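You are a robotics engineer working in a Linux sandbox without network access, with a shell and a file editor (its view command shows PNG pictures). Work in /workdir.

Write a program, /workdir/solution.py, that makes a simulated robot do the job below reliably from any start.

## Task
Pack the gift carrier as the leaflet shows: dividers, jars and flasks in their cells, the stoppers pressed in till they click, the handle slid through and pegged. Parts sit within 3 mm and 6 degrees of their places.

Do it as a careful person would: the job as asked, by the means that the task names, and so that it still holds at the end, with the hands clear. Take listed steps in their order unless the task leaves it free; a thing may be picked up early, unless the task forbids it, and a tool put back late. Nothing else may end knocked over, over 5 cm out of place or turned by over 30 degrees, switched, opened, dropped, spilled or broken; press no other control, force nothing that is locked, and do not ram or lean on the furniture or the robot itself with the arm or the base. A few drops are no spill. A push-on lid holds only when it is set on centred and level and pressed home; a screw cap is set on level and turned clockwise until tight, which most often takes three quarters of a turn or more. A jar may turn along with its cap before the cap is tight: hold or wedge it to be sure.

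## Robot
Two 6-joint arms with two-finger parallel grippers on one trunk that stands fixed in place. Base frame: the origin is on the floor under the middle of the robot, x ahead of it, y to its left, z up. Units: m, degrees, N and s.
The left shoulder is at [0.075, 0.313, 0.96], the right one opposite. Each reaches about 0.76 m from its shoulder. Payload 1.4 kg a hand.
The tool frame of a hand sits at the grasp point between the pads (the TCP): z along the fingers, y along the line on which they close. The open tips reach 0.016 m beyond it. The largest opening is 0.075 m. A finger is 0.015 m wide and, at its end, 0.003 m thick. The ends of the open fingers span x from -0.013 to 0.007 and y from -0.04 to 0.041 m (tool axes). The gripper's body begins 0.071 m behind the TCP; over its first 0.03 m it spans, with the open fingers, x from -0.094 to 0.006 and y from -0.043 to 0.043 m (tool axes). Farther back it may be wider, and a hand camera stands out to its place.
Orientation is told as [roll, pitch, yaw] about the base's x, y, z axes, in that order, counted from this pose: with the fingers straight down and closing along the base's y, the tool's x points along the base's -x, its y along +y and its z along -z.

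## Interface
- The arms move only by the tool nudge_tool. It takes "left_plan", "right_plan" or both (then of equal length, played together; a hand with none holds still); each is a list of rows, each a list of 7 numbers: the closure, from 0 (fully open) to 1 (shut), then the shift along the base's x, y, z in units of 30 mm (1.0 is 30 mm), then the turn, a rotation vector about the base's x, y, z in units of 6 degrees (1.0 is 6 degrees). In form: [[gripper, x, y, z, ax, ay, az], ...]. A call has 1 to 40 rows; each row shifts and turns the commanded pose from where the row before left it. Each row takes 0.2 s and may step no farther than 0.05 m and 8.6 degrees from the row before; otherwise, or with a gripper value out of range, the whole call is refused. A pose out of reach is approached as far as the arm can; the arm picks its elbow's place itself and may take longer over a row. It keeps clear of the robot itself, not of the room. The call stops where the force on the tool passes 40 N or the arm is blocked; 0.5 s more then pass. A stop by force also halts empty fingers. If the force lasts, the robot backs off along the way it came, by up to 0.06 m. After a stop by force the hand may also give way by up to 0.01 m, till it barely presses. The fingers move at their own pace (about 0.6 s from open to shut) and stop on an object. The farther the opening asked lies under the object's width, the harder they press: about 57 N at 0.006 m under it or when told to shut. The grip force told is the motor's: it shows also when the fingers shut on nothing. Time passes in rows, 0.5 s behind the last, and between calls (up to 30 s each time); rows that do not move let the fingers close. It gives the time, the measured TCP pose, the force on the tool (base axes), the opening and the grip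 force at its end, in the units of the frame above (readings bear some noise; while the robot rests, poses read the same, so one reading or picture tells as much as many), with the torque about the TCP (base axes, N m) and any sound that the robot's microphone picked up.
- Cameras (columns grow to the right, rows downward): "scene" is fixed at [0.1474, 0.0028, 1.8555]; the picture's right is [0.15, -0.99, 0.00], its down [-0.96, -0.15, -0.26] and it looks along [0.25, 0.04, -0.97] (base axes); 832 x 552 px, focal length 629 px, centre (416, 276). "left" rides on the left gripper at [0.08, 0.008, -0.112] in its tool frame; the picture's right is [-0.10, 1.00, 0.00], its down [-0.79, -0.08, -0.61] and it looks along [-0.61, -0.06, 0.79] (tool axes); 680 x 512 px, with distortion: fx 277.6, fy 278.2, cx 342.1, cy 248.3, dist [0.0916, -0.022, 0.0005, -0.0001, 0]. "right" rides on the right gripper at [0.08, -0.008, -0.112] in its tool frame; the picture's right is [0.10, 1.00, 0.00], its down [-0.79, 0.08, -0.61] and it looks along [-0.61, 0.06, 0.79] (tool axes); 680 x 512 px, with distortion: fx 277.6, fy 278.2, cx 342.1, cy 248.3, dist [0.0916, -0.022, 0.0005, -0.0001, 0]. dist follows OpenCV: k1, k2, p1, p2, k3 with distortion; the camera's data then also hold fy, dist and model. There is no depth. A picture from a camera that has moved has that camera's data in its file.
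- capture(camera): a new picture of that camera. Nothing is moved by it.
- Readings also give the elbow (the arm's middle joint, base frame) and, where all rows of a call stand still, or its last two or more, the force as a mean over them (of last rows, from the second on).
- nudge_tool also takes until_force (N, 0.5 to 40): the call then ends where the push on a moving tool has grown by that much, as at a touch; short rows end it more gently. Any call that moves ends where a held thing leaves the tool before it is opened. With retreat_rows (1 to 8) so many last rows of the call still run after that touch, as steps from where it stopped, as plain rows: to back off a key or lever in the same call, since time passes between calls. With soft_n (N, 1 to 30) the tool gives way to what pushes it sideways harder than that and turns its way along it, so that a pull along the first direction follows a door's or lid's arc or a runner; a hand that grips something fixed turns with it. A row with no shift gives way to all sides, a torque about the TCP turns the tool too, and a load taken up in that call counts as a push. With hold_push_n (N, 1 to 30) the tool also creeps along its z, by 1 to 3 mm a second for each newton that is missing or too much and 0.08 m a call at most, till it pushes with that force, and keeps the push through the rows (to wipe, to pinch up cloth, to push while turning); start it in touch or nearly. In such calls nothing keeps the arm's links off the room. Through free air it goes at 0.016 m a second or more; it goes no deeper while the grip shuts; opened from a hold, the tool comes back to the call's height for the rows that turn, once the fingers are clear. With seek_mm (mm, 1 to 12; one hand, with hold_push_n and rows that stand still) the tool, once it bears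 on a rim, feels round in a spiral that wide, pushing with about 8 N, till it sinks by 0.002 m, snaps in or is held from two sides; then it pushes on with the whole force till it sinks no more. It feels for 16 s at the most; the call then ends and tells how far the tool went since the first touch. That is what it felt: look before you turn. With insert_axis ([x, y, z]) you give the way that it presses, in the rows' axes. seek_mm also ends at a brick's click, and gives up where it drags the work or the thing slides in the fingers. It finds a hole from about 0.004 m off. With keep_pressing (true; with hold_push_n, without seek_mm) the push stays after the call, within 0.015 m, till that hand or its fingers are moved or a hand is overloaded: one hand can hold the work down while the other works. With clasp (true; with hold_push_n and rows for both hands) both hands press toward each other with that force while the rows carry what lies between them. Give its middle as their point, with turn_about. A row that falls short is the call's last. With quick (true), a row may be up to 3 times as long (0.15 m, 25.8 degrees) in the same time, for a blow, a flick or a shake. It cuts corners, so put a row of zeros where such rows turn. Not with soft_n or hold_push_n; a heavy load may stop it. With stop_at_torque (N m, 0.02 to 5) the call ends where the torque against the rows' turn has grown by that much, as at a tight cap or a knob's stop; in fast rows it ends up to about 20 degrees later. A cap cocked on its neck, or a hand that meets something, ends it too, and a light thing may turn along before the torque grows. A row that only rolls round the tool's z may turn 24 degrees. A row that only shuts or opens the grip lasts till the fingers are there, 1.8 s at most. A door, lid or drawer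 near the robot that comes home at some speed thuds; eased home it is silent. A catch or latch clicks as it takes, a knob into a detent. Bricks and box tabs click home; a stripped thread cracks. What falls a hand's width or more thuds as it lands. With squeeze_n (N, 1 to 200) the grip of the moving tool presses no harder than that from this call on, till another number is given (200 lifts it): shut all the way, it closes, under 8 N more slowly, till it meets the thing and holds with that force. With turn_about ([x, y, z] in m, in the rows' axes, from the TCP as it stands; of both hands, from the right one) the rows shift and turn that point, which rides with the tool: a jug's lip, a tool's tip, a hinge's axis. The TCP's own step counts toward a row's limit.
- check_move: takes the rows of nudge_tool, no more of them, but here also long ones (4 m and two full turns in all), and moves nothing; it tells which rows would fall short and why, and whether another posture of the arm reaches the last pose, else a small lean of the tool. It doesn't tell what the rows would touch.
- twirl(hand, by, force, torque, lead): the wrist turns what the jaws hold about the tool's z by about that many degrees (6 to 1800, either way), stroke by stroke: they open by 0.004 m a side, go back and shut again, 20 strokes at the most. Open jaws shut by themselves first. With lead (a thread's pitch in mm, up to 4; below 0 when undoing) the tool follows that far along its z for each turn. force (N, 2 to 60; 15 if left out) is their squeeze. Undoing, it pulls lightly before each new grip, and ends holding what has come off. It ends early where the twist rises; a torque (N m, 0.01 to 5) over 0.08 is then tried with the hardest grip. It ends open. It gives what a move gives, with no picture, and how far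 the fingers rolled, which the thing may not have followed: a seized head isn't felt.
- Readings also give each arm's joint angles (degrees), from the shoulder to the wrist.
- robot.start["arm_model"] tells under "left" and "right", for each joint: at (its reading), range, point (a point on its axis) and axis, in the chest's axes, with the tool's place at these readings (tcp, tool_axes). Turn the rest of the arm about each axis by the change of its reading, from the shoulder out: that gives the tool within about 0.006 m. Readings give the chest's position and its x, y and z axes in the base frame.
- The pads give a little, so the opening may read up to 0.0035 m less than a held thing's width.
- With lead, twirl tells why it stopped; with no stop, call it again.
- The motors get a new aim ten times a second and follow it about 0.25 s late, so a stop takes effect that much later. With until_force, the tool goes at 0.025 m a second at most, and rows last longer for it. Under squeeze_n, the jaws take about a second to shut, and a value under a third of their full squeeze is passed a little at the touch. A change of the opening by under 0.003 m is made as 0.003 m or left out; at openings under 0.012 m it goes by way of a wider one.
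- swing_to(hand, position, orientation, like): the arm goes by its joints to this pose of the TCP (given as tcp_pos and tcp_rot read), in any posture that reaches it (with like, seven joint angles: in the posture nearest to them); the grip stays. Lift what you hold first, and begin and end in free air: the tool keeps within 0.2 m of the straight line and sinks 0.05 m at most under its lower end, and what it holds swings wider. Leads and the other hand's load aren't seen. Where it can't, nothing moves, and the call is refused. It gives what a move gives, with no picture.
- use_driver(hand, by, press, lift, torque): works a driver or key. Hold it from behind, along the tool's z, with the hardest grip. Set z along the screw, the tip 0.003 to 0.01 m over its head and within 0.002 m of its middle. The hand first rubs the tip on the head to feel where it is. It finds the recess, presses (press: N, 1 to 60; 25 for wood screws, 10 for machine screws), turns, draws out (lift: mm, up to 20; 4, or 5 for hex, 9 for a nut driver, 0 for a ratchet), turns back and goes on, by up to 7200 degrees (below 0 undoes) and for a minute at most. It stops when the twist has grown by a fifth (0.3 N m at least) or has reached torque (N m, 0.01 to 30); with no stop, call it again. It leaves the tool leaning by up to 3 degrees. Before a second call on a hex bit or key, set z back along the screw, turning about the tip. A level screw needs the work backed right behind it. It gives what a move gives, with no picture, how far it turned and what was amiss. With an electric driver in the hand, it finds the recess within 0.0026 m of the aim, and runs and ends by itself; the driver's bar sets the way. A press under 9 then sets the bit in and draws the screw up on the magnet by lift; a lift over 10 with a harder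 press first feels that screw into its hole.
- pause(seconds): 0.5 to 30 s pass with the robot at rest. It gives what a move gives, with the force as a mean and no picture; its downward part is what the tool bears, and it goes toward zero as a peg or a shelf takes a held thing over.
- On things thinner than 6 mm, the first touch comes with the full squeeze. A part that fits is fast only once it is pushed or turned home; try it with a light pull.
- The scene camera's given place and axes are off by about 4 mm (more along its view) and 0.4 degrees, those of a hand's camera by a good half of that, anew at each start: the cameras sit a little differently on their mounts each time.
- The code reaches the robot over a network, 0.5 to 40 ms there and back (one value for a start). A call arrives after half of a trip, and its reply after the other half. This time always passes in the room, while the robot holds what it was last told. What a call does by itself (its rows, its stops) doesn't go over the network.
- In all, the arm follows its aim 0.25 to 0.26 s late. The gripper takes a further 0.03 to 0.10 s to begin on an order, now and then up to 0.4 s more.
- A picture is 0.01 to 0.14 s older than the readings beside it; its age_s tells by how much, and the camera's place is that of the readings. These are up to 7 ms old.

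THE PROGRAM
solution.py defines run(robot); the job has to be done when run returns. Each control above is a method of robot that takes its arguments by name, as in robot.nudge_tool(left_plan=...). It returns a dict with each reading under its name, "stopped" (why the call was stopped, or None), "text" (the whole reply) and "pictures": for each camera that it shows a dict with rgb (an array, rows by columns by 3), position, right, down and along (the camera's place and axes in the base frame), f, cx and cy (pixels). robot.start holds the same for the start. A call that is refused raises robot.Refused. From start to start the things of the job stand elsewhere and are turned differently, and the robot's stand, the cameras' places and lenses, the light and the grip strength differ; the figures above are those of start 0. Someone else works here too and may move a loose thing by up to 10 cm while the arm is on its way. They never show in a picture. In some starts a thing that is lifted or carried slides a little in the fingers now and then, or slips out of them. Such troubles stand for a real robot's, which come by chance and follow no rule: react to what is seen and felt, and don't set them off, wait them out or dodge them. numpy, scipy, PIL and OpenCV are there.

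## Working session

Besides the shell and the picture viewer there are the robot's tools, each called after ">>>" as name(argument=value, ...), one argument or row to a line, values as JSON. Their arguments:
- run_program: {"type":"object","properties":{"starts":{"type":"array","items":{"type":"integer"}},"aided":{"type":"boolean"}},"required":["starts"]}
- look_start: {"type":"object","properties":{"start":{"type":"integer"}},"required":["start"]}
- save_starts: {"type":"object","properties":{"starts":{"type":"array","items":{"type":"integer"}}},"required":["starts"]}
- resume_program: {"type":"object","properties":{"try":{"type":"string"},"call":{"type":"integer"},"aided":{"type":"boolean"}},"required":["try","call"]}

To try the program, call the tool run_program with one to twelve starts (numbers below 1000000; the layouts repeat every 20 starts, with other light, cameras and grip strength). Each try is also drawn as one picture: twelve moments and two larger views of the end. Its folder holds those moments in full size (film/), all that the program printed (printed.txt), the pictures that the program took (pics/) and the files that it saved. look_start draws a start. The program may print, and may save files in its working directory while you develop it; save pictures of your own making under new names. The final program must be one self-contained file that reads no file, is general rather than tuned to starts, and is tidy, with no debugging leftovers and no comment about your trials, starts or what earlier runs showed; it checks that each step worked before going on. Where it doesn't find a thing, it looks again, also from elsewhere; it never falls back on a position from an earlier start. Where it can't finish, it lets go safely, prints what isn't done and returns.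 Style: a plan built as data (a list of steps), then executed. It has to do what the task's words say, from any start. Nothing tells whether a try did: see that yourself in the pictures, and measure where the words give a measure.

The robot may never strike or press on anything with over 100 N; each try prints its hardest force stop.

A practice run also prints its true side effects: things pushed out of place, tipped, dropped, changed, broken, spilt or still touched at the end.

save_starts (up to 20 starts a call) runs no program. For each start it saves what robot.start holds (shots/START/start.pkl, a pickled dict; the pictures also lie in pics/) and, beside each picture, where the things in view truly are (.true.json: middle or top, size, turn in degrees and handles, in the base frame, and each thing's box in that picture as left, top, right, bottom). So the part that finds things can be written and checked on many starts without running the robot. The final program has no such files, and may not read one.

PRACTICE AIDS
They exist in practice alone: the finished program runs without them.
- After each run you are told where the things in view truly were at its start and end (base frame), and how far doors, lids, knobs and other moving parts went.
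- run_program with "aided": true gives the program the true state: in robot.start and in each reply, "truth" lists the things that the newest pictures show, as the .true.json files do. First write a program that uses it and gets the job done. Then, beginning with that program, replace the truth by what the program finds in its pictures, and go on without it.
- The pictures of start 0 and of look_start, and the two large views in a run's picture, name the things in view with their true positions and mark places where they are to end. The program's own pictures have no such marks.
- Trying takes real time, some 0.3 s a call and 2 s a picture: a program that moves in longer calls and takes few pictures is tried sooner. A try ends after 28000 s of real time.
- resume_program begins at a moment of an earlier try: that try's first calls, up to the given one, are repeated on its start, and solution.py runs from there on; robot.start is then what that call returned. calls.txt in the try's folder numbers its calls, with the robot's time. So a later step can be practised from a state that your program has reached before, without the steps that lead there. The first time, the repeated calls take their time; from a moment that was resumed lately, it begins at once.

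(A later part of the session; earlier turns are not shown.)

>>> resume_program(
  try="035_start51",
  call=752,
  aided=true,
)

```text
start 51: the program ran to its end; ended at 1824 s after 554 calls; force stops 1, the hardest at 49 N; side effects: none; picture: runs/039_start51/film.png
truly, at the start (base frame, m): gift carrier middle [0.432, -0.081, 0.846], turned -100.0 degrees; long card divider middle [0.558, -0.368, 0.798], turned -92.0 degrees; carrier handle middle [0.408, -0.363, 0.787], turned -92.0 degrees; small ajvar jar middle [0.414, 0.127, 0.818], turned -93.0 degrees; brandy flask middle [0.523, 0.297, 0.827], turned -93.0 degrees; small plum butter jar middle [0.44, 0.344, 0.818], turned -27.0 degrees; brandy flask middle [0.511, 0.193, 0.827], turned 62.0 degrees; small apricot jar middle [0.419, 0.214, 0.818], turned -93.0 degrees; brandy flask middle [0.499, 0.091, 0.827], turned 52.0 degrees; short card divider middle [0.508, -0.367, 0.798], turned -92.0 degrees; handle peg middle [0.331, -0.452, 0.777], turned -55.0 degrees; short card divider middle [0.46, -0.365, 0.798], turned -92.0 degrees; handle peg middle [0.369, -0.49, 0.777], turned -15.0 degrees; flask stopper middle [0.306, 0.314, 0.783], turned -101.0 degrees; flask stopper middle [0.334, 0.219, 0.784], turned -93.0 degrees; flask stopper middle [0.329, 0.131, 0.784], turned -93.0 degrees
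truly, at the end (base frame, m): gift carrier middle [0.379, -0.061, 0.846], turned -90.0 degrees; long card divider middle [0.379, -0.061, 0.794], turned -90.0 degrees; carrier handle middle [0.378, -0.06, 0.909], turned -90.0 degrees; small ajvar jar middle [0.347, 0.003, 0.814], turned 177.0 degrees; brandy flask middle [0.411, 0.003, 0.823], turned -170.0 degrees; small plum butter jar middle [0.345, -0.061, 0.814], turned 167.0 degrees; brandy flask middle [0.41, -0.06, 0.823], turned 32.0 degrees; small apricot jar middle [0.346, -0.125, 0.814], turned 76.0 degrees; brandy flask middle [0.413, -0.128, 0.823], turned -25.0 degrees; short card divider middle [0.379, -0.093, 0.794], turned 0.0 degrees; handle peg middle [0.378, 0.056, 0.914], turned -155.0 degrees; short card divider middle [0.379, -0.029, 0.794], turned 0.0 degrees; handle peg middle [0.378, -0.176, 0.914], turned -177.0 degrees; flask stopper middle [0.413, -0.128, 0.883], turned -118.0 degrees; flask stopper middle [0.411, 0.003, 0.883], turned -78.0 degrees; flask stopper middle [0.41, -0.06, 0.883], turned -115.0 degrees
11@814 the right arm was stopped on its way: row 6 (right hand): t travel<hover<put_down<fetch
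4@958 refit mine 1.1 1.7 -1.3 | true -0.1 1.5 -0.0 tilt 0
4@992 refit mine -1.3 0.9 -1.2 | true -1.1 0.5 -0.0 tilt 0
10@1032 refit mine 1.8 1.8 -1.2 | true 0.9 0.5 0.5 tilt 0
10@1047 the right arm was stopped on its way: row 35 (right hand):  travel<hover<__init__
10@1093 refit mine 0.9 -0.1 -2.3 | true -0.1 0.5 0.5 tilt 0
11@1121 refit mine 1.9 2.4 -1.2 | true 0.9 1.5 0.5 tilt 0
true 0.5 0.7 0.7 2.4 1.8 1.1 2.5 1.7 1.1 1.2 1.6 1.5 1.4 1.2 1.7
undone [] calls 1306 real 814
```

```bash
cd /workdir && cat src/j_find.py src/l_sight.py
```

```text
# ---------------------------------------------------------------- finding things

CELL = 3 * MM
CLUTTER_HEIGHT = 140
AREA = np.stack(np.meshgrid(np.arange(0.15, 0.78, CELL), np.arange(-0.72, 0.78, CELL), 0.0, indexing="ij"), -1)[:, :, 0]


def cell_of(point):
    return tuple(np.clip(np.round((point[..., :2] - AREA[0, 0, :2]) / CELL).astype(int), 0, np.array(AREA.shape[:2]) - 1).T)


def likeness(view, pixels, tint):
    """How well the colour at the pixels suits a tint, from 0 to 1."""
    if "tones" not in view.cache:
        lightness, a, b = np.moveaxis(lab_image(view), -1, 0)
        hue, chroma, light = np.arctan2(b, a) / np.float32(DEG), np.hypot(a, b), lightness + 16
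        wood = (np.abs(hue - WOOD[0]) < WOOD[1]) & (chroma > 25) & (view.free > 0)
        usual = [np.percentile(tone[wood], share) if wood.sum() > 500 else default
                 for tone, share, default in ((hue, 50, WOOD[0]), (light, 80, 78), (chroma / light, 30, 0.45))]
        view.cache["tones"] = np.dstack([hue - usual[0] + WOOD[0], light / usual[1], chroma / light / usual[2]]).astype(np.float32)
    off = (sample(view.cache["tones"], np.round(pixels))[..., :len(tint) // 2] - tint[::2]) / tint[1::2]
    return np.exp(-0.5 * dot(off, off))


def tint_map(views, tint, points):
    """How well the views agree that a tint is at each of the points; the nearer a view, the more it counts."""
    total, count = 0.0, 0.3
    for view in views:
        pixels = view.project(points)
        sight = view.T[:3, 3] - points
        weight = sample(view.free, np.round(pixels)) * np.maximum(sight[..., 2], 0) * view.focal[0] / 1000 / dot(sight, sight)
        total, count = total + weight * likeness(view, pixels, tint), count + weight
    return np.float32(total / count)


def spots_of(mark, votes, yaws):
    """Where a mark that lies about the origin covers votes and has none round it: how well, the place and the yaw."""
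    reach = int(norm(mark.halves).max() / CELL) + 6
    span = np.stack(np.meshgrid(*[np.arange(-reach, reach + 1) * CELL] * 2, 0.0, indexing="ij"), -1)[:, :, 0]
    found = []
    for yaw in yaws * DEG:
        gap = mark.gap(span @ turn(yaw * EZ))
        inside, around = gap < CELL / 2, (gap > CELL) & (gap < 5 * CELL)
        response = cv2.filter2D(votes, -1, np.float32(inside / inside.sum() - around / around.sum()))
        peaks = (response == cv2.dilate(response, np.ones((7, 7)))) & (response > 0.07)
        found += zip(response[peaks], AREA[peaks], itertools.repeat(yaw))
    return found


def find_board(shape, side, views, green):
    """A board is an oblong with the table's green all round it, on its own side of the robot."""
    found = spots_of(Solids(np.eye(4), shape.solids.halves[0], [False]), 1 - green, np.arange(-114, -65, 2))
    _, place, yaw = max((spot for spot in found if spot[1][1] * side > 0), key=lambda spot: spot[0])
    T = pose(turn(yaw * EZ), place + BOARD * EZ)
    return fit(shape, T, views, freedom((4, 4, 8), (0.7, 0.7, 1.2)), reaches=(16, 10, 6, 3, 2), seeds=1200)


def best_views(kind, T, views, others, most):
    """The views that show most of a thing, and largest."""
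    points = carry(T, kind.probes)
    worth = np.array([in_sight(view, points, others).mean() * view.focal[0] / norm(view.T[:3, 3] - points.mean(axis=0))
                      for view in views])
    return [views[k] for k in np.argsort(-worth)[:most] if worth[k] > 0.2 * worth.max()]


def leeway(kind, T, shift, lift, tilt, yaw):
    """How a thing at rest may differ from pose T: in place, height, tilt and yaw, in millimetres and degrees."""
    ways = freedom((shift, shift, lift), (tilt, tilt, yaw))
    if kind.round:
        ways[3:] -= np.outer(T[:3, 2], T[:3, 2] @ ways[3:])
    ways[:3] += np.cross(T[:3, :3] @ kind.middle, ways[3:].T).T
    return ways


def has_tint(kind, T, views, others):
    """Whether the views show a kind's colour where its mark would be."""
    points = carry(T, kind.patch)
    weights, values = [], []
    for view in views:
        values.append(likeness(view, view.project(points[in_sight(view, points, others)]), kind.tint_at(T)))
        weights.append(np.full(len(values[-1]), view.focal[0] / norm(view.T[:3, 3] - T[:3, 3])))
    return np.concatenate(weights) @ (np.concatenate(values) - 0.24) > 0


def best_of(kind, poses, views, others):
    """The best match that is reached from some rough poses of one thing."""
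    size, shape = kind.radius / MM, kind.shape
    views = best_views(kind, poses[0], views, others, 10)

    def merit(match):
        return match.score * (match.count > 15 * len(views))

    ways = min(2 + size / 8, 7), 1.5, 5 if kind.filled else 150 / size, 12 if kind.round else 3
    rough = [fit(shape, T, views[:5], leeway(kind, T, *ways), others, (14, 10, 6) if size > 30 else (8,)) for T in poses]
    best = max((fit(shape, match.T, views, leeway(kind, match.T, 2, 2, 200 / size, 200 / size), others, (5, 3, 2))
                for match in sorted(rough, key=merit)[-3:]), key=merit) if views else Match(poses[0])
    if not merit(best) or not has_tint(kind, best.T, views, others):
        return Match(best.T)
    for _ in range(3 * (best.score < kind.sure + 0.05)):
        best = max(best, fit(shape, best.T, views, leeway(kind, best.T, 3, 3, 8, 8), others, (12, 6, 3, 2), 1500), key=merit)
    return best


class Table:
    """The table with its two boards and its clutter, and the things of the job on it."""

    def __init__(self, views, boards, points):
        self.things, self.lost, self.berth = [], [], np.zeros(2)
        self.lay(boards)
        on_board = self.fittings.gap(AREA + (BOARD - 5 * MM) * EZ)
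        green = tint_map(views, GREEN, AREA + TABLE * EZ) > 0.5
        first, last = np.argmax(green.mean(axis=1) > 0.2), np.argmax(green.mean(axis=0) > 0.2)
        top = (AREA[..., 0] > AREA[first, 0, 0]) & (AREA[..., 1] > AREA[0, last, 1])
        patches = cv2.morphologyEx(np.uint8(top & ~green & (on_board > 12 * MM)), cv2.MORPH_OPEN, np.ones((23, 23)))
        patches = cv2.connectedComponents(patches)[1]
        clutter = np.isin(patches, np.r_[patches[-1], patches[:, -1]]) & (patches > 0)
        self.edge = AREA[first, 0, 0]
        self.open = top & ~clutter & (AREA[..., 0] < max(T[0, 3] for T in boards) + 0.24)
        self.room = box((self.edge / MM, 2000), (AREA[0, last, 1] / MM, 2000), (0, TABLE / MM))
        for column in range(0, AREA.shape[1] - 6, 7):
            taken = clutter[:, column:column + 7].any(axis=1)
            if taken.any():
                x, y = AREA[np.argmax(taken), column, :2] / MM
                self.room += box((x, 1200), (y, y + 21), (TABLE / MM, TABLE / MM + CLUTTER_HEIGHT))
        tall = points[(points[:, 2] > TABLE + CLUTTER_HEIGHT * MM) & (points[:, 0] > boards[0][0, 3] + 0.15)] / MM
        if len(tall) > 10:
            low, high = np.percentile(tall, [3, 97], axis=0)
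            self.room += box((low[0] - 15, 1200), (low[1] - 50, high[1] + 50), (TABLE / MM, high[2] + 60))
        self.open &= self.room.gap(AREA + (TABLE + 0.1) * EZ) > 0

    def lay(self, boards):
        self.boards = boards
        self.fittings = GLASS_BOARD.solids.at(boards[0]) + CARD_BOARD.solids.at(boards[1])
        self.ground = np.where(self.fittings.gap(AREA + (BOARD - 5 * MM) * EZ) < 0, BOARD, TABLE)

    def follow_boards(self, views):
        """Notes where the boards are now, for they can be pushed."""
        self.lay([fit(shape, T, views, freedom((8, 8, 0), (0, 0, 2)), self.solids(), (24, 12, 6, 3, 2), 1500).T
                  for shape, T in zip((GLASS_BOARD, CARD_BOARD), self.boards)])

    def others(self, *but):
        """All things but these and the small parts that ride on them."""
        return [thing for thing in self.things if thing not in but and not (thing.step and thing.step.on and thing.host in but)]

    def riders(self, thing):
        """The solids of the small parts that ride on a thing."""
        return sum((each.solids for each in self.things if each.host is thing and each.step.on), Solids())

    def solids(self, *but):
        return sum((thing.solids for thing in self.others(*but)), Solids())

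    def screens(self, *but):
        """What may stand in a camera's way."""
        return sum((thing.opaque for thing in self.things if (thing.host if thing.clicked else thing) not in but), self.fittings)

    def of(self, kind):
        return [thing for thing in self.things if thing.kind is kind]

    @property
    def carrier(self):
        return next(iter(self.of(KINDS["carrier"])), None)

    def put(self, thing, T):
        """Notes a thing's new pose; what rides on it moves along."""
        for rider in self.things + self.lost:
            if rider.host is thing:
                self.put(rider, T @ inverse(thing.T) @ rider.T)
        thing.T = T

    def lose(self, thing):
        self.things.remove(thing)
        self.lost.append(thing)
        for rider in [rider for rider in self.things if rider.host is thing]:
            self.lose(rider)

    def regain(self, thing):
        self.lost.remove(thing)
        self.things.append(thing)
        for rider in [rider for rider in self.lost if rider.host is thing]:
            self.regain(rider)

    def found(self, kind, T):
        """Notes a find, which is the nearest of the lost things of its kind, or else a new one."""
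        lost = [thing for thing in self.lost if thing.kind is kind and not thing.host]
        if not lost:
            return self.things.append(Thing(kind, T))
        thing = min(lost, key=lambda each: norm(each.T[:3, 3] - T[:3, 3]))
        self.put(thing, Thing(kind, T).twin_near(thing.T))
        return self.regain(thing)

    def guesses(self, kind, views):
        """Groups of rough poses, one for each berth of a kind and each spot that the colours suggest, the best first."""
        for board, *place in BERTHS.get(kind.name, []):
            yield [self.boards[board] @ pose(p=np.array(place) * MM)]
        views, pieces = [copy.copy(view) for view in views], self.screens().skins(1)[len(self.fittings.poses):]
        for view in views:
            view.cover(view.pieces + pieces)
        found, allowed = [], self.open & (self.ground < BOARD) if kind.shape is CARRIER else self.open
        for rest in kind.rests:
            centre = carry(rest, kind.centre[None])[0]
            points = AREA + (self.ground + centre[2])[..., None] * EZ
            maps = [tint_map(views, kind.tint_at(rest), points)]
            if centre[2] < 40 * MM:
                not_green = tint_map(views, ANY_TINT, points) - tint_map(views, GREEN, points)
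                maps.append(np.where(self.ground < BOARD, 0.5 * maps[0] + 0.5 * not_green ** 4, 0.5 * maps[0]))
            yaws = np.arange(-180, 0, 4) if not kind.round else np.arange(0, 180, 45 if abs(rest[2, 2]) < 0.9 else 180)
            for votes in maps:
                spots = [spot for spot in spots_of(kind.mark.at(moved(rest, -centre)), votes * allowed, yaws) if allowed[cell_of(spot[1])]]
                found += [(merit + (rank < 2), *spot) for rank, (merit, *spot) in enumerate(sorted(spots, key=lambda spot: -spot[0]))]
        found.sort(key=lambda spot: -spot[0])
        while found:
            _, place, yaw = found[0]
            found = [spot for spot in found if norm(spot[1] - place) > kind.radius / 4 + 6 * MM
                     or not kind.round and abs(np.sin(spot[2] - yaw)) > 0.15]
            heights = {self.ground[cell_of(place[:2] + step)] for step in circle(15 * MM, 8)} if allowed is self.open else {TABLE}
            yield [kind.put_at(rest, place + height * EZ, each) for height in sorted(heights) for rest in kind.rests
                   for each in (np.arange(12) * 30 * DEG if kind.round and abs(rest[2, 2]) < 0.9 else [yaw])]

    def fits_in(self, kind, T):
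        """Whether a pose keeps clear of what is known, give or take a little."""
        gaps = self.solids().gap(carry(T, kind.core)), self.fittings.gap(carry(T, kind.patch))
        on_table = self.open[cell_of(carry(T, kind.middle[None])[0])] and carry(T, kind.skin)[:, 2].min() > TABLE - 10 * MM
        return on_table and min(np.percentile(gap, 25) for gap in gaps) > -0.5 * MM

    def search(self, kind, views, hints, patience):
        """Adds the things of a kind that are missing, as far as the views show them; they may be at the poses `hints`."""
        wanted, doubtful = CONTENTS.get(kind.name, 1), []
        if len(self.of(kind)) == wanted:
            return
        groups = ([T for T in poses if self.fits_in(kind, T)] for poses in self.guesses(kind, views))
        for poses in itertools.chain(([T] for T in hints), itertools.islice(filter(None, groups), patience + 2 * wanted)):
            match = best_of(kind, poses, views, self.screens())
            if match.score < kind.sure:
                doubtful += [match] * bool(match.score > kind.sure - 0.1)
            elif self.fits_in(kind, match.T):
                self.found(kind, match.T)
            if len(self.of(kind)) == wanted:
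                return
        for match in sorted(doubtful, key=lambda match: -match.score):
            if len(self.of(kind)) < wanted and self.fits_in(kind, match.T):
                self.found(kind, match.T)


# ---------------------------------------------------------------- keeping track of things

def best_fit(rig, thing, views, ways, wider, starts=()):
    """The match of a thing within `ways` of its known pose, or within `wider` ones or near other `starts` if that is clearly better."""
    shape, screens = thing.shape, rig.table.screens(thing)
    near = fit(shape, thing.T, views, ways, screens, (8, 4, 2))
    far = max([fit(shape, thing.T, views, wider, screens, (24, 12, 6, 3, 2), 1500)]
              + [fit(shape, T, views, wider / 3, screens, (8, 4, 2)) for T in starts],
              key=lambda match: match.score * (match.count > 0.6 * near.count))
    match = far if far.score > near.score + 0.05 else near
    if match.score < thing.kind.sure - 0.17:
        raise Lost(f"the {thing.kind.name} is not where it was")
    return match


def locate(rig, thing, views, shift=1.5, lift=0.7, tilt=None):
    """Updates the pose of a thing at rest, and gives the score. A loose card may lean, and a lying stopper may have tipped."""
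    kind, T, starts = thing.kind, thing.T, ()
    spin = 50 / (kind.radius / MM)
    ways = leeway(kind, T, shift, lift, spin / 2 if tilt is None else tilt, spin)
    if kind.tint is CARD and tilt is None:
        ways = np.c_[ways, np.r_[0, 0, 0, 3 * DEG * T[:3, 0]]]
    if kind.shape is STOPPER and abs(T[2, 2]) < 0.8:
        place = np.r_[thing.middle[:2], rig.table.ground[cell_of(thing.middle)]]
        starts = [moved(kind.put_at(rest, place, heading(T[:3, 2])), step * MM * unit(T[:3, 2] * [1, 1, 0]))
                  for rest in kind.rests if abs(rest[2, 2]) < 0.8 for step in range(-15, 16, 5)]
    match = best_fit(rig, thing, views, ways, 3 * ways, starts)
    rig.table.put(thing, match.T)
    return match.score


def look_aside(rig, arm, thing, tool):
    """The views, one or none, that can be had of a thing from beside a pose of the tool."""
    with contextlib.suppress(NoWay):
        arm.travel(side_view(rig, arm, thing, tool), 0.0)
        return [rig.look(arm.side)]
    return []


def anchor(rig, views):
    """Updates the carrier's pose, and makes each view agree with it."""
    carrier = rig.table.carrier
    locate(rig, carrier, views, lift=0.1, tilt=0.02)
    for view in views:
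        ways = freedom(1.2, 0.3)
        ways[:3] += np.cross(view.T[:3, 3] - carrier.T[:3, 3], ways[3:].T).T
        match = fit(CARRIER, carrier.T, [view], ways, rig.table.screens(carrier), (5, 3, 2))
        view.T = carrier.T @ inverse(match.T) @ view.T


def gauge(rig, arm, views):
    """Updates how the held thing lies in the hand, from the hand's own view and any others. It may have slid or swung."""
    thing, tool = arm.held, views[0].T @ inverse(arm.chain.mount)
    rig.table.put(thing, tool @ arm.seat)
    ways = freedom((1.5, 0.7, 1.5), (0.25 if thing.kind.tint is CARD else 1, 2, 1), tool[:3, :3])
    if thing.kind.round:
        ways[3:] -= np.outer(thing.T[:3, 2], thing.T[:3, 2] @ ways[3:])
    pads = tool @ pose(p=8 * MM * EZ)
    ways[:3] += np.cross(pads[:3, 3] - thing.T[:3, 3], ways[3:].T).T
    usual = ways * ([1, 1, 1, 0.25, 0.15, 0.25] if thing.kind.filled else 1)
    down = unit(np.cross(tool[:3, 1], np.cross(tool[:3, 1], EZ)))
    starts = [moved(thing.T, slid * MM * down) for slid in (0, 4, 8, 12)]
    starts += [pads @ pose(turn(angle * DEG * EY)) @ inverse(pads) @ thing.T for angle in (-32, -24, -16, -8, 8, 16, 24, 32)]
    rig.table.put(thing, best_fit(rig, thing, views, usual, 3 * ways, starts).T)
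    arm.seat, arm.grip = inverse(tool) @ thing.T, inverse(arm.T) @ thing.T
```

```bash
cd /workdir && cat src/k_plan.py
```

```text
# ---------------------------------------------------------------- choosing grips

BACK_OFF = 56 * MM


class Stand:
    """A pose at which a thing is taken or left; it comes and goes along `way`.

    `choices` are the poses that will do for the hand, with the play of the open fingers on each side and a cost.
    A thing may be let go some millimetres `short` of its place, and a card may be taken `askew` by some degrees,
    for it gives in its rack. At the far end of its way it is turned by `swing` degrees.
    """

    def __init__(self, T, way, plays=(10, 7, 4.5), short=(), askew=(), swing=0):
        self.T, self.way, self.swing = T, np.asarray(way, float), swing
        hinge = pose(p=47 * MM * EZ)
        poses = ([T] + [moved(T, unit(way) * each * MM) for each in short]
                 + [T @ hinge @ pose(turn(EX * each * DEG)) @ inverse(hinge) for each in askew])
        self.choices = [(each, play * MM, rank + 0.5 * tight) for rank, each in enumerate(poses) for tight, play in enumerate(plays)]

    def lift(self, T, side):
        """The motion that takes a thing from one of the choices to the far end of its way."""
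        return pose(turn(EZ * self.swing * SIDES[side] * DEG), self.T[:3, 3] + self.way) @ pose(p=-T[:3, 3])


class Hold:
    """A way to have the hand on a thing at a stand: the thing's pose, the fingers' play and what it costs."""

    def __init__(self, T, play, cost):
        self.T, self.play, self.cost = T, play, cost


def backed(tools, distance):
    return tools @ pose(p=-distance * EZ)


def comfort(arm, tools, widths, play, lift, around, own, daring):
    """What it costs an arm to have its hand at each of a stack of poses on a thing, which comes or goes by the motion `lift`.

    The hand has to be clear of the solids `around`, less `daring`, and of the thing's `own` while it is open.
    """
    far = lift @ tools
    stages = [(tools, 0, around), (tools, play, around + own), (backed(tools, BACK_OFF / 2), play, around + own),
              (backed(tools, BACK_OFF), play, around + own), (far, 0, around)]
    way = (far - tools)[:, :3, 3]
    stages += [(moved(tools, way * share), 0, around) for share in np.linspace(0, 1, int(norm(way).min() / 0.025) + 2)[1:-1]]
    angles = np.array([arm.chain.solve(stage[0]) for stage in stages])
    slack = arm.chain.slack(angles).min(axis=0)
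    off_axis = norm(arm.chain.frames(angles[0])[1][:, 4, :2] - arm.chain.base[:2])
    live = np.flatnonzero((slack > 2 * DEG) & (off_axis > 0.11))
    room, cost = np.full(len(tools), np.inf), np.full(len(tools), np.inf)
    for q, (_, spare, solids) in zip(angles, stages):
        if len(live):
            balls = arm.balls(q[live], np.minimum(widths[live] + 2 * spare, OPEN))
            room[live] = np.minimum(room[live], solids.gap(*balls, most=10 * MM).min(axis=-1))
            live = live[room[live] > -daring]
    cost[live] = (3 * np.exp(-room[live] / (2 * MM)) + 2 * np.exp(-slack[live] / (6 * DEG))
                  + 0.8 * angle_between(tools[live, :3, 2], -EZ) ** 2 + 0.3 * (angles[0, live, 4:] ** 2) @ [1, 0.3])
    return cost


def holds(rig, arm, thing, stand, grips, widths, daring=0.0):
    """For each grip: the best way for an arm to have it on a thing at a stand."""
    kind, around, own = thing.kind, rig.surroundings(thing), thing.solids + rig.table.riders(thing)
    best = [Hold(stand.T, 0, np.inf)] * len(grips)
    for T, play, price in stand.choices:
        tools = T @ kind.twins @ grips[:, None]
        costs = np.full(tools.shape[:2], np.inf)
        worth_it = (tools[..., 2, 2] < 0) & np.array([[hold.cost > price + 1.5] for hold in best])
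        if worth_it.any():
            costs[worth_it] = price + comfort(arm, tools[worth_it], widths[np.nonzero(worth_it)[0]], play,
                                              stand.lift(T, arm.side), around, own.at(T @ inverse(thing.twin_near(T))), daring)
        best = [Hold(T @ kind.twins[row.argmin()], play, row.min()) if row.min() < hold.cost else hold for hold, row in zip(best, costs)]
    return best


def free_spots(rig, thing, count):
    """Places on the table or a board, well apart, with room for a thing and a hand, and the room of each."""
    table, size = rig.table, thing.kind.radius
    solids = table.solids(thing) + table.fittings
    level = cv2.morphologyEx(np.uint8(table.ground < BOARD), cv2.MORPH_GRADIENT, np.ones((3, 3))) == 0
    room, headroom = (
        cv2.distanceTransform(np.uint8(mask & (solids.gap(AREA + (table.ground + height)[..., None] * EZ, most=6 * MM) > 3 * MM)),
                              cv2.DIST_L2, 5) * CELL for mask, height in ((table.open & level, 6 * MM), (table.open, 36 * MM)))
    reach = np.array([np.abs(norm(AREA[..., :2] - arm.chain.base[:2]) - 0.37) for arm in rig.arms.values()])
    worth = np.where(room > min(size, 30 * MM) + 6 * MM, np.minimum(room, size + 15 * MM) + 0.7 * np.minimum(headroom, 0.11), -9)
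    for number in range(count):
        cell = np.unravel_index(np.argmax(worth - 0.3 * [*reach, *[reach.max(axis=0)] * 2][number % 4]), worth.shape)
        if worth[cell] > 0:
            yield AREA[cell] + table.ground[cell] * EZ, room[cell]
        worth[norm(AREA - AREA[cell]) < size + 40 * MM] = -9


def stopovers(rig, thing):
    """Stands at which a thing can be put down to be taken anew, each with a cost."""
    kind = thing.kind
    table, solids = rig.table, rig.table.solids(thing) + rig.table.fittings
    for place, room in free_spots(rig, thing, 8):
        for rest in kind.stopovers:
            upright = kind.round and rest[2, 2] > 0.9
            for yaw in [0] if upright else np.arange(0, 360 if kind.round else 180, 30) * DEG:
                T = pose(turn(yaw * EZ), place) @ moved(rest, -carry(rest, kind.middle[None])[0] * [1, 1, 0])
                under = cell_of(carry(T, kind.core))
                if (table.open[under] & (table.ground[under] == place[2])).all() and solids.gap(carry(T, kind.skin) + 5 * MM * EZ).min() > 4 * MM:
                    yield Stand(T, 35 * MM * EZ, (9,)), 2 + 4 * (kind.filled and not upright) + 2 * np.exp(-room / (40 * MM))


def first_leg(rig, thing, way_out, goal):
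    """The arm, the grip, the hold and the next stand on the cheapest way to bring a thing to its goal."""
    kind, arms = thing.kind, list(rig.arms.values())
    askew = np.array([5, 10, 15]) * np.sign(thing.T[0, 1]) if kind.tint is CARD and thing.T[2, 2] > 0.9 and not thing.step else ()
    here = Stand(thing.T, way_out, (7.5, 3.5), askew=askew)
    for daring in (0, 3 * MM):
        stands, tolls, found = [here, goal], [0, 0], []
        for more in ([], stopovers(rig, thing))[:1 if thing.step or kind.tint is CARD or kind.shape is CARRIER else 2]:
            for stand, toll in more:
                stands.append(stand)
                tolls.append(toll)
            found += [[holds(rig, arm, thing, stand, kind.grips, kind.widths, daring) for arm in arms] for stand in stands[len(found):]]
            costs = np.array([[[hold.cost for hold in row] for row in rows] for rows in found])
            costs[0] += thing.handicap
            legs = np.array([(costs + cost + kind.costs).min(axis=(1, 2)) + toll + 0.1 for cost, toll in zip(costs, tolls)])
            total, before = dijkstra(legs, indices=1, return_predecessors=True)
            if total[0] < 8 or not np.isfinite(costs[0]).any():
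                break
        if before[0] >= 0:
            arm, grip = np.unravel_index((costs[0] + costs[before[0]] + kind.costs).argmin(), costs.shape[1:])
            return arms[arm], grip, found[0][arm][grip], stands[before[0]]
    passed_on = costs[0] + costs[1, ::-1].min(axis=1, keepdims=True)
    if kind.tint is CARD and np.isfinite(passed_on.min()):
        arm, grip = np.unravel_index(passed_on.argmin(), passed_on.shape)
        return arms[arm], grip, found[0][arm][grip], goal
    raise NoWay(f"no way to handle the {kind.name}")


def meeting(rig, giver, goal):
    """Where the other hand can take a card over, in a grip that will do at its goal: the giver's angles, the grip and a twin."""
    thing, taker, draw, count = giver.held, rig.other(giver), rig.draw, 40000
    kind, around = thing.kind, rig.surroundings(thing)
    costs = np.array([hold.cost for hold in holds(rig, taker, thing, goal, kind.grips, kind.widths)])
    poses = pose(turn(draw.normal(0, 2, (count, 3))), draw.uniform([0.3, -0.2, 0.92], [0.55, 0.2, 1.12], (count, 3)))
    grips, twins = draw.choice(np.argsort(costs)[:20], count), kind.twins[draw.integers(2, size=count)]
    tools = {giver: poses @ inverse(giver.grip), taker: poses @ twins @ kind.grips[grips]}
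    q = {arm: arm.chain.solve(np.stack([tool, backed(tool, BACK_OFF)], 1)) for arm, tool in tools.items()}
    slack = np.min([arm.chain.slack(q[arm]) for arm in q], axis=(0, 2))
    for k in np.argsort(costs[grips] - np.minimum(slack, 25 * DEG) / (5 * DEG))[:400]:
        if slack[k] > 6 * DEG and np.isfinite(costs[grips[k]]) and all(
                arm.clearance(q[arm][k], around + rig.other(arm).solids(q[rig.other(arm)][k, 0]), OPEN).min() > ROOM for arm in q):
            return q[giver][k, 0], grips[k], twins[k]
    raise NoWay(f"the {kind.name} cannot be handed over")


def vantage(rig, arm, points, across, solids, screens):
    """Joint angles from which a hand's camera sees the points well, looking along the axis `across` if it can."""
    count, draw, centre = 20000, rig.draw, points.mean(axis=0)
    bearing, rise, roll, pitch = draw.uniform([-180, 8, -180, -28], [180, 70, 180, 4], (count, 4)).T[..., None] * DEG
    distance = draw.uniform(0.16, 0.42, (count, 1))
    along_ray = turn(bearing * EZ) @ turn((np.pi / 2 + rise) * EY) @ turn(roll * EZ)
    cameras = pose(along_ray @ turn(pitch * EX), centre - distance * along_ray[..., 2])
    q = arm.chain.solve(cameras @ inverse(arm.chain.mount))
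    worth = (0.25 + np.abs(along_ray[..., 2] @ across) ** 2) / distance[:, 0] - 0.5 * norm(np.nan_to_num(q - arm.q) * JOINT_COST)
    live = np.flatnonzero((arm.chain.slack(q) > 7 * DEG) & (np.abs(q[:, 4]) < 65 * DEG)
                          & (norm(arm.chain.frames(q)[1][:, 4, :2] - arm.chain.base[:2]) > 0.12))
    batches = np.array_split(live[np.argsort(-worth[live])], len(live) // 300 + 1)
    live = list(itertools.islice((k for batch in batches for k in batch[arm.clearance(q[batch], solids, OPEN) > 1.4 * ROOM]), 80))
    if not len(live):
        raise NoWay(f"the {arm.side} camera cannot get a view")
    return q[max(live, key=lambda k: worth[k] * (1 - screens.hides(points, cameras[k, :3, 3]).mean()) ** 2)]


def side_view(rig, arm, thing, tool):
    """Joint angles not far from a pose of the tool, from which the camera sees a thing from one side, past the shut fingers."""
    shifts = rig.draw.uniform([-60, -60, -45], [30, 60, 0], (120, 3)) * MM
    tools, points, screens = tool @ pose(p=shifts), carry(thing.T, thing.kind.probes), rig.table.screens(thing)
    q, fingers = arm.chain.solve(tools), finger_solids(0)
    room = np.min([arm.clearance(q, rig.obstacles(arm), opening) for opening in (0, OPEN / 2, OPEN)], axis=0)
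    live = np.flatnonzero((arm.chain.slack(q) > 4 * DEG) & (room > 0.8 * ROOM))

    def worth(k):
        hidden = (screens + fingers.at(tools[k])).hides(points, (tools[k] @ arm.chain.mount)[:3, 3])
        return (1 - hidden.mean()) * (0.04 + abs(shifts[k, 1] + 8 * MM * SIDES[arm.side])) / (0.2 + norm(shifts[k]))

    if not len(live):
        raise NoWay(f"there is no room beside the {thing.kind.name}")
    return q[max(live, key=worth)]


def berth_for_carrier(rig, carrier):
    """The pose, square and near the robot, to which the carrier can be slid, or its own if that is as good."""
    table = rig.table
    around = table.solids(carrier) + table.fittings
    outline = carrier.kind.skin[(carrier.kind.skin[:, 2] < 30 * MM) & (np.abs(carrier.kind.skin[:, :2]) > [0.1, 0.07]).any(axis=1)]
    x, y, yaw = np.meshgrid(np.arange(0.30, 0.5, 0.01), carrier.T[1, 3] + np.arange(-0.06, 0.061, 0.006), np.arange(-105, -74, 5) * DEG)
    poses = np.r_[carrier.T[None], pose(turn(yaw.reshape(-1, 1) * EZ), np.c_[x.ravel(), y.ravel(), np.full(x.size, TABLE)])]
    poses = poses[(poses[:, 0, 3] > table.edge + 0.088) | (np.arange(len(poses)) == 0)]
    gaps = around.gap(carry(poses, outline[::3])).min(axis=1)
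    cost = (((poses[:, 0, 3] - 0.36) / 0.04) ** 2 + (poses[:, 1, 3] / 0.15) ** 2 + ((heading(poses[:, :3, 0]) / DEG + 90) / 8) ** 2
            + 6 * np.exp(-gaps / (8 * MM)))
    cost[0] -= 1.5
    for k in np.argsort(cost):
        passed = stepped(carrier.T, step_to(carrier.T, poses[k]) * np.linspace(0, 1, 12)[:, None])
        if k == 0 or around.gap(carry(passed, outline)).min() > min(6 * MM, gaps[0] - 2 * MM):
            return poses[k] if k else None
```

```bash
cd /workdir && cut -c1-260 runs/039_start51/dev.txt | head -120
```

```text
 752 STEP -2 finding the parts
 801    fit carrier lrlrrsrr 0.73 n3821 d -0.6 -0.6 -0.5 -0.1 0.0 0.0 
 801    fit handle rrrrrrlr 0.65 n1845 d -0.4 0.4 -0.0 0.1 0.0 0.0 err -0.7 -0.8 -0.7 tilt 1/0
 801    fit peg rrrrrrr 0.61 n569 d -0.5 0.2 -0.2 0.1 -0.2 -0.2 err -1.7 -0.4 -0.1 tilt 93/90
 801    fit peg rrrrrrlr 0.64 n744 d -0.1 1.0 -0.5 0.3 -0.1 0.1 err -1.3 0.1 -1.1 tilt 91/91
 801 done -2 t 1119 real 74 
 801 STEP 11 the apricot jar at 65 
 801  pick apricot jar right at 553.5 -1.5 785.1 up 0.09 grip -0.3 0.0 52.4 lean -133 tilt 49 cost 1.3 play 7.5
 803    fit apricot jar r 0.55 n160 d -1.5 1.2 5.7 1.5 2.0 -0.4 err -0.5 0.8 2.4 tilt 87/90
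 810    creep r 6.1/-1 1.6/1 1.6/-1 1.9/0 1.5/1 0.3/0 0.8/-0 lead -0.0 -0.8 -3.2 F 0.4 0.9 2.1
 811    opening 55.7 49.8
 814    send r -> stopped in row 6 (right hand): the held thing left the tool; the commanded pose is now the measured one [] F -0.4 1.2 0.9
 814 TROUBLE Trouble the right arm was stopped on its way: stopped in row 6 (right hand): the held thing left the tool; the commanded pose is now the measured one travel<hover<put_down<fetch
Trying again: the right arm was stopped on its way: stopped in row 6 (right hand): the held thing left the tool; the commanded pose is now the measured one
 816 NOT done 11 t 1153 real 101 
 816 STEP -2 finding the parts
 865    fit carrier rlrrsrll 0.73 n3768 d 0.2 0.2 -0.2 0.0 0.0 0.1 
 865    fit handle rrrrrrrl 0.69 n1936 d 0.5 -0.8 0.1 -0.0 0.0 0.0 err -0.4 -1.8 -0.4 tilt 1/0
 865    fit peg rrrrrrl 0.71 n583 d 0.6 -0.4 0.8 -0.3 0.4 0.3 err -1.4 -1.1 0.9 tilt 92/90
 865    fit peg rrrrrlrr 0.65 n614 d 0.3 -1.1 0.8 0.0 -0.0 0.1 err -1.2 -1.2 -0.0 tilt 91/91
 865 done -2 t 1249 real 176 
 865 STEP 11 the apricot jar at 65 
 865  pick apricot jar right at 503.0 -55.7 785.6 up 0.06 grip -0.0 0.0 52.5 lean -91 tilt 6 cost 3.1 play 7.5
 869    fit apricot jar rr 0.50 n373 d -1.6 0.0 0.4 -0.0 -0.1 -0.0 err -1.3 0.2 -2.3 tilt 86/90
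 876    creep r 2.3/1 1.3/1 0.2/1 1.0/2 0.9/1 0.7/0 1.2/-2 lead 1.9 0.0 -1.9 F 1.3 0.6 0.9
 877    opening 55.0 50.2
 881    fit apricot jar r 0.62 n126 d -3.1 -2.3 3.4 2.8 -4.8 -0.1 err -2.0 -2.4 -0.2 tilt 95/93
 886    creep r 3.1/0 0.6/1 0.1/0 0.3/-0 0.7g1 lead 1.8 -1.2 -1.2 F 0.3 -0.1 1.9
 891    fit apricot jar rr 0.53 n375 d 3.5 6.6 2.2 -0.3 0.6 -0.3 err 3.7 1.5 1.9 tilt 89/90 BAD
 891  pick apricot jar right at 321.5 -563.4 790.1 up 0.01 grip -1.6 0.0 92.6 lean -42 tilt 47 cost 1.1 play 7.5
 895    fit apricot jar rr 0.58 n368 d -5.2 -2.1 -0.5 0.1 -0.2 0.1 err -1.5 -0.6 1.5 tilt 90/90
 902    creep r 1.7/1 1.8/0 1.7/-0 0.6/0 1.6/1 0.7/0 0.4/-1 lead 1.4 -1.9 -0.8 F -0.1 0.0 2.5
 903    opening 44.7 49.7
 909    fit carrier rl 0.63 n515 d -0.1 0.5 -0.0 0.0 0.0 -0.1 
 909    fit apricot jar rl 0.65 n263 d 1.3 -1.0 -1.5 -0.2 -0.0 0.0 err 0.1 -0.4 1.1 tilt 2/2
 921    creep r 7.8/-2 3.0/3 1.8/-0 0.4/0 0.3g-0 0.5g1 0.8g-0 0.7g0 1.0g1 0.7g-1 1.1g0 1.4g-1 lead 4.7 -2.5 1.5 F -1.5 -1.1 -0.9
 923    fit carrier rl 0.68 n517 d 0.7 0.3 0.1 0.0 0.0 0.3 
 923    fit apricot jar rl 0.62 n176 d -0.8 0.5 -0.9 -0.3 -0.4 0.0 err -1.1 0.5 0.4 tilt 0/1
 927    creep r 3.3/2 0.5/3 1.4/1 1.8/2 lead 2.4 1.0 -1.4 F -1.4 -0.2 3.6
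 930    fit carrier rl 0.61 n525 d 0.2 -0.1 0.1 -0.0 0.0 0.2 
 930    fit apricot jar rl 0.65 n156 d -0.3 0.2 0.1 -0.2 -0.1 0.0 err -1.8 1.1 1.1 tilt 1/1
 947    creep r 1.2/-1 0.9/0 1.1/1 1.5/1 0.2g2 1.4/-2 2.5/-1 1.0/2 1.7/-2 1.8/-0 1.2/2 1.8/0 1.4/-1 1.1/1 lead 2.6 0.4 0.4 F -0.8 0.5 1.6
 951    fit carrier rl 0.71 n606 d -0.5 0.2 0.1 -0.0 0.0 -0.3 
 951    fit apricot jar rl 0.70 n200 d 0.9 0.2 0.3 -0.9 -0.6 0.0 err 0.5 -0.4 -0.3 tilt 1/0
 952 done 11 t 1365 real 296 mine 0.2 1.7 0.2 | true -0.1 1.5 0.5 tilt 0
 952 STEP 11.5 checking the vessels
 958    fit carrier lr 0.71 n580 d -0.3 -1.0 -0.1 -0.0 0.0 -0.1 
 958    fit ajvar jar lr 0.70 n254 d 0.2 -1.3 -0.6 -0.5 0.3 -0.0 err 0.4 -0.4 -1.1 tilt 0/0
 958    fit plum butter jar lr 0.67 n275 d 2.0 -1.7 -1.7 -0.5 -0.6 -0.0 err 1.3 -0.9 -1.7 tilt 0/0
 958    fit flask lr 0.75 n99 d -0.2 -0.1 -0.2 0.1 -0.2 -0.0 err -0.5 0.2 -0.6 tilt 1/0
 958    fit flask lr 0.74 n469 d 0.3 -1.1 -1.2 0.1 0.3 0.0 err 0.2 -1.0 -1.4 tilt 0/0
 958    fit flask lr 0.76 n445 d 0.0 -1.1 -0.6 -0.4 0.1 -0.0 err 1.2 -0.6 -1.1 tilt 0/0
 958    fit apricot jar lr 0.72 n129 d 0.7 -1.7 -1.5 -0.2 0.5 -0.0 err 1.2 -2.1 -1.8 tilt 1/0
 958 done 11.5 t 1384 real 308 
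 958    review 3 mine 1.9 0.8 -0.5 | true 1.9 1.5 -0.0 tilt 0
 958    review 4 mine 1.1 1.7 -1.3 | true -0.1 1.5 -0.0 tilt 0
 958    review 5 mine 1.6 1.0 -1.1 | true 0.9 -0.5 -0.0 tilt 0
 958    review 9 mine 1.3 1.2 -0.7 | true 0.9 0.5 0.5 tilt 0
 958    review 10 mine 1.8 1.8 -1.2 | true 0.9 0.5 0.5 tilt 0
 958    review 11 mine 1.9 2.4 -1.2 | true -0.1 1.5 0.5 tilt 0
 958 STEP 4 the flask at 0 mm from
 958  pick flask right at 405.9 -60.9 821.9 up 1.00 grip 0.5 0.0 100.1 lean -14 tilt 14 cost 0.2 play 7.5
 962    fit flask rr 0.66 n539 d -0.4 0.9 1.1 -0.3 0.1 0.0 err -0.2 -0.0 -0.3 tilt 0/0
 969    creep r 1.1/3 0.9/1 1.0/1 0.2/0 0.4/1 0.2/0 0.2/-0 lead 1.1 -0.8 -3.2 F -1.1 -0.8 0.9
 970    opening 23.8 50.2
 976    fit carrier rl 0.68 n652 d -0.4 0.9 1.0 0.0 -0.0 0.1 
 976    fit flask rl 0.65 n200 d -0.5 0.7 0.5 0.2 -0.2 -0.0 err 0.5 0.8 -0.7 tilt 0/1
 987    creep r 3.2/1 1.2/1 0.8/1 0.8/1 0.8g-0 1.1g0 1.0g1 1.1g1 1.1g1 1.0g1 1.0g0 lead 2.2 -0.1 -0.7 F -1.9 -0.5 0.1
 991    fit carrier rl 0.70 n715 d -0.1 0.1 -0.0 -0.0 -0.0 -0.1 
 991    fit flask rl 0.66 n397 d 0.9 1.4 -1.2 0.5 0.0 -0.0 err 0.4 0.5 -1.2 tilt 1/0
 992 NOT done 4 t 1422 real 347 mine -1.3 0.9 -1.2 | true -1.1 0.5 -0.0 tilt 0
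 992 STEP 4 the flask at 0 mm from
 992  pick flask right at 404.7 -57.4 823.2 up 1.00 grip 0.5 0.0 100.1 lean -14 tilt 14 cost 0.2 play 7.5
 996    fit flask rr 0.55 n521 d -1.9 -2.5 2.6 0.1 0.0 -0.0 err -1.5 -2.1 1.4 tilt 1/0
1003    creep r 1.1/1 0.2/2 0.8/2 0.6/1 0.7/1 0.5/0 0.1/1 lead 1.2 -1.0 -3.7 F 0.0 -0.4 1.5
1004    opening 23.5 50.2
1010    fit carrier rl 0.60 n607 d -0.3 0.4 0.1 0.0 -0.0 -0.2 
1010    fit flask rl 0.58 n206 d 2.3 1.9 -1.9 -0.0 -0.0 -0.0 err 0.0 0.5 -0.3 tilt 0/0
1027    creep r 2.5/-2 1.2/2 0.9/2 1.0/1 0.3g1 2.7/-2 0.6/-2 1.3/1 2.9/-1 0.2/-1 1.2/1 2.0/0 1.4/-1 0.8/1 lead 2.1 -0.3 -1.0 F -0.5 -0.2 -0.7
1031    fit carrier rl 0.65 n695 d 1.2 -1.5 -0.2 -0.0 -0.0 -0.1 
1031    fit flask rl 0.71 n379 d 0.5 -0.8 -0.9 0.2 0.0 -0.0 err 0.8 -0.2 -0.8 tilt 0/0
1032 done 4 t 1465 real 394 mine -0.8 -0.7 -0.7 | true -1.1 -1.5 -0.0 tilt 0
1032 STEP 10 the plum butter jar at
1032  pick plum butter jar right at 341.4 -61.9 813.6 up 1.00 grip 0.1 0.0 93.0 lean -7 tilt 7 cost 0.4 play 7.5
1036    fit plum butter jar rr 0.58 n300 d -1.7 -0.7 1.9 -0.5 0.9 -0.0 err -0.4 -1.5 0.2 tilt 1/0
1043    creep r 1.5/2 0.9/2 0.6/1 0.4/1 0.5/0 0.9/1 0.9/-1 lead 0.8 0.8 -3.1 F 0.0 1.2 1.6
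1044    opening 45.3 49.9
1047    send r -> stopped in row 35 (right hand): the force on the tool passed its limit at 49 N (the readings are from after the stop); the commanded pose is now the measured one [] F -1.1 0.3 8.8
1047 TROUBLE Trouble the right arm was stopped on its way: stopped in row 35 (right hand): the force on the tool passed its limit at 49 N (the readings are from after the stop); the commanded pose is now the measured one travel<hover<__init__
Trying again: the right arm was stopped on its way: stopped in row 35 (right hand): the force on the tool passed its limit at 49 N (the readings are from after the stop); the commanded pose is now the measured one
1048 NOT done 10 t 1490 real 415 
1048 STEP -2 finding the parts
1065    fit carrier lllsl 0.62 n1405 d -0.8 0.6 0.0 -0.2 0.0 -0.0 
1065 done -2 t 1520 real 463 
1065 STEP 10 the plum butter jar at
1069    fit carrier rl 0.62 n631 d 0.3 0.4 0.0 -0.0 -0.0 -0.1 
1069    fit plum butter jar rl 0.69 n269 d 0.7 -1.6 -2.9 -3.7 -2.5 0.1 err 0.4 0.5 -1.0 tilt 4/4
1081    creep r 6.6/-4 1.2/2 2.2/-0 0.8/0 1.1g-1 0.3g-1 0.7g1 1.6g3 0.6g1 1.0g1 1.2g1 0.5g0 lead 2.4 4.1 0.2 F -0.4 -0.1 -0.3
1083    fit carrier rl 0.59 n583 d 0.2 0.1 0.0 -0.0 -0.0 -0.0 
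1083    fit plum butter jar rl 0.67 n211 d 0.3 -0.3 0.3 -0.1 -0.0 -0.0 err 0.0 -0.4 -0.6 tilt 1/0
1088    creep r 0.8/-0 1.0/1 0.6/-1 0.9/0 0.3g1 lead 1.3 2.6 -0.2 F 0.8 1.3 3.6
1092    fit carrier rl 0.62 n590 d 0.0 0.0 -0.0 -0.0 -0.0 0.2 
1092    fit plum butter jar rl 0.69 n244 d -0.0 -1.0 -2.4 -0.2 0.1 0.0 err -0.6 -1.1 -2.8 tilt 0/0
1093 NOT done 10 t 1552 real 503 mine 0.9 -0.1 -2.3 | true -0.1 0.5 0.5 tilt 0
1093 STEP 10 the plum butter jar at
1093  pick plum butter jar right at 339.3 -60.1 812.5 up 1.00 grip 0.1 0.0 93.0 lean -7 tilt 7 cost 0.4 play 7.5
1097    fit plum butter jar rr 0.50 n316 d -0.7 1.1 1.9 -0.1 0.8 -0.0 err -1.3 0.0 -0.9 tilt 1/0
1104    creep r 1.7/1 0.6/1 0.4/1 1.1/1 0.3/-0 1.4/-0 0.2/0 lead 1.7 0.1 -1.7 F -1.4 -0.3 2.5
1105    opening 45.5 49.2
1111    fit carrier rl 0.66 n613 d -0.1 -0.6 -0.0 -0.0 -0.0 -0.0 
1111    fit plum butter jar rl 0.62 n195 d 0.1 0.2 -0.6 -0.2 -0.3 0.0 err 1.4 -1.1 0.2 tilt 1/1
1116    creep r 4.1/-1 1.5/0 1.0/1 0.6/2 0.4g2 lead 1.3 3.3 -1.6 F 2.1 3.2 6.7
1120    fit carrier rl 0.63 n599 d 0.2 0.5 0.0 0.0 -0.0 0.2 
1120    fit plum butter jar rl 0.67 n266 d -0.9 1.5 -0.8 0.3 -0.9 0.0 err 0.3 0.8 -1.2 tilt 1/0
1121 done 10 t 1597 real 552 mine -1.1 -1.2 -0.8 | true -0.1 -1.5 0.5 tilt 0
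1121 STEP 11 the apricot jar at 65 
1121  pick apricot jar right at 342.4 -126.3 813.7 up 1.00 grip 0.5 0.0 93.0 lean -0 tilt 1 cost 0.4 play 7.5
1125    fit apricot jar rr 0.59 n168 d -0.8 -1.1 0.0 0.6 -0.1 0.0 err 0.5 -2.3 -1.6 tilt 1/0
1132    creep r 3.0/-1 1.0/2 1.5/1 0.7/1 0.2/0 1.1/1 0.4/-1 lead 2.0 0.4 -1.8 F -1.4 0.7 1.9
1133    opening 45.8 50.3
```

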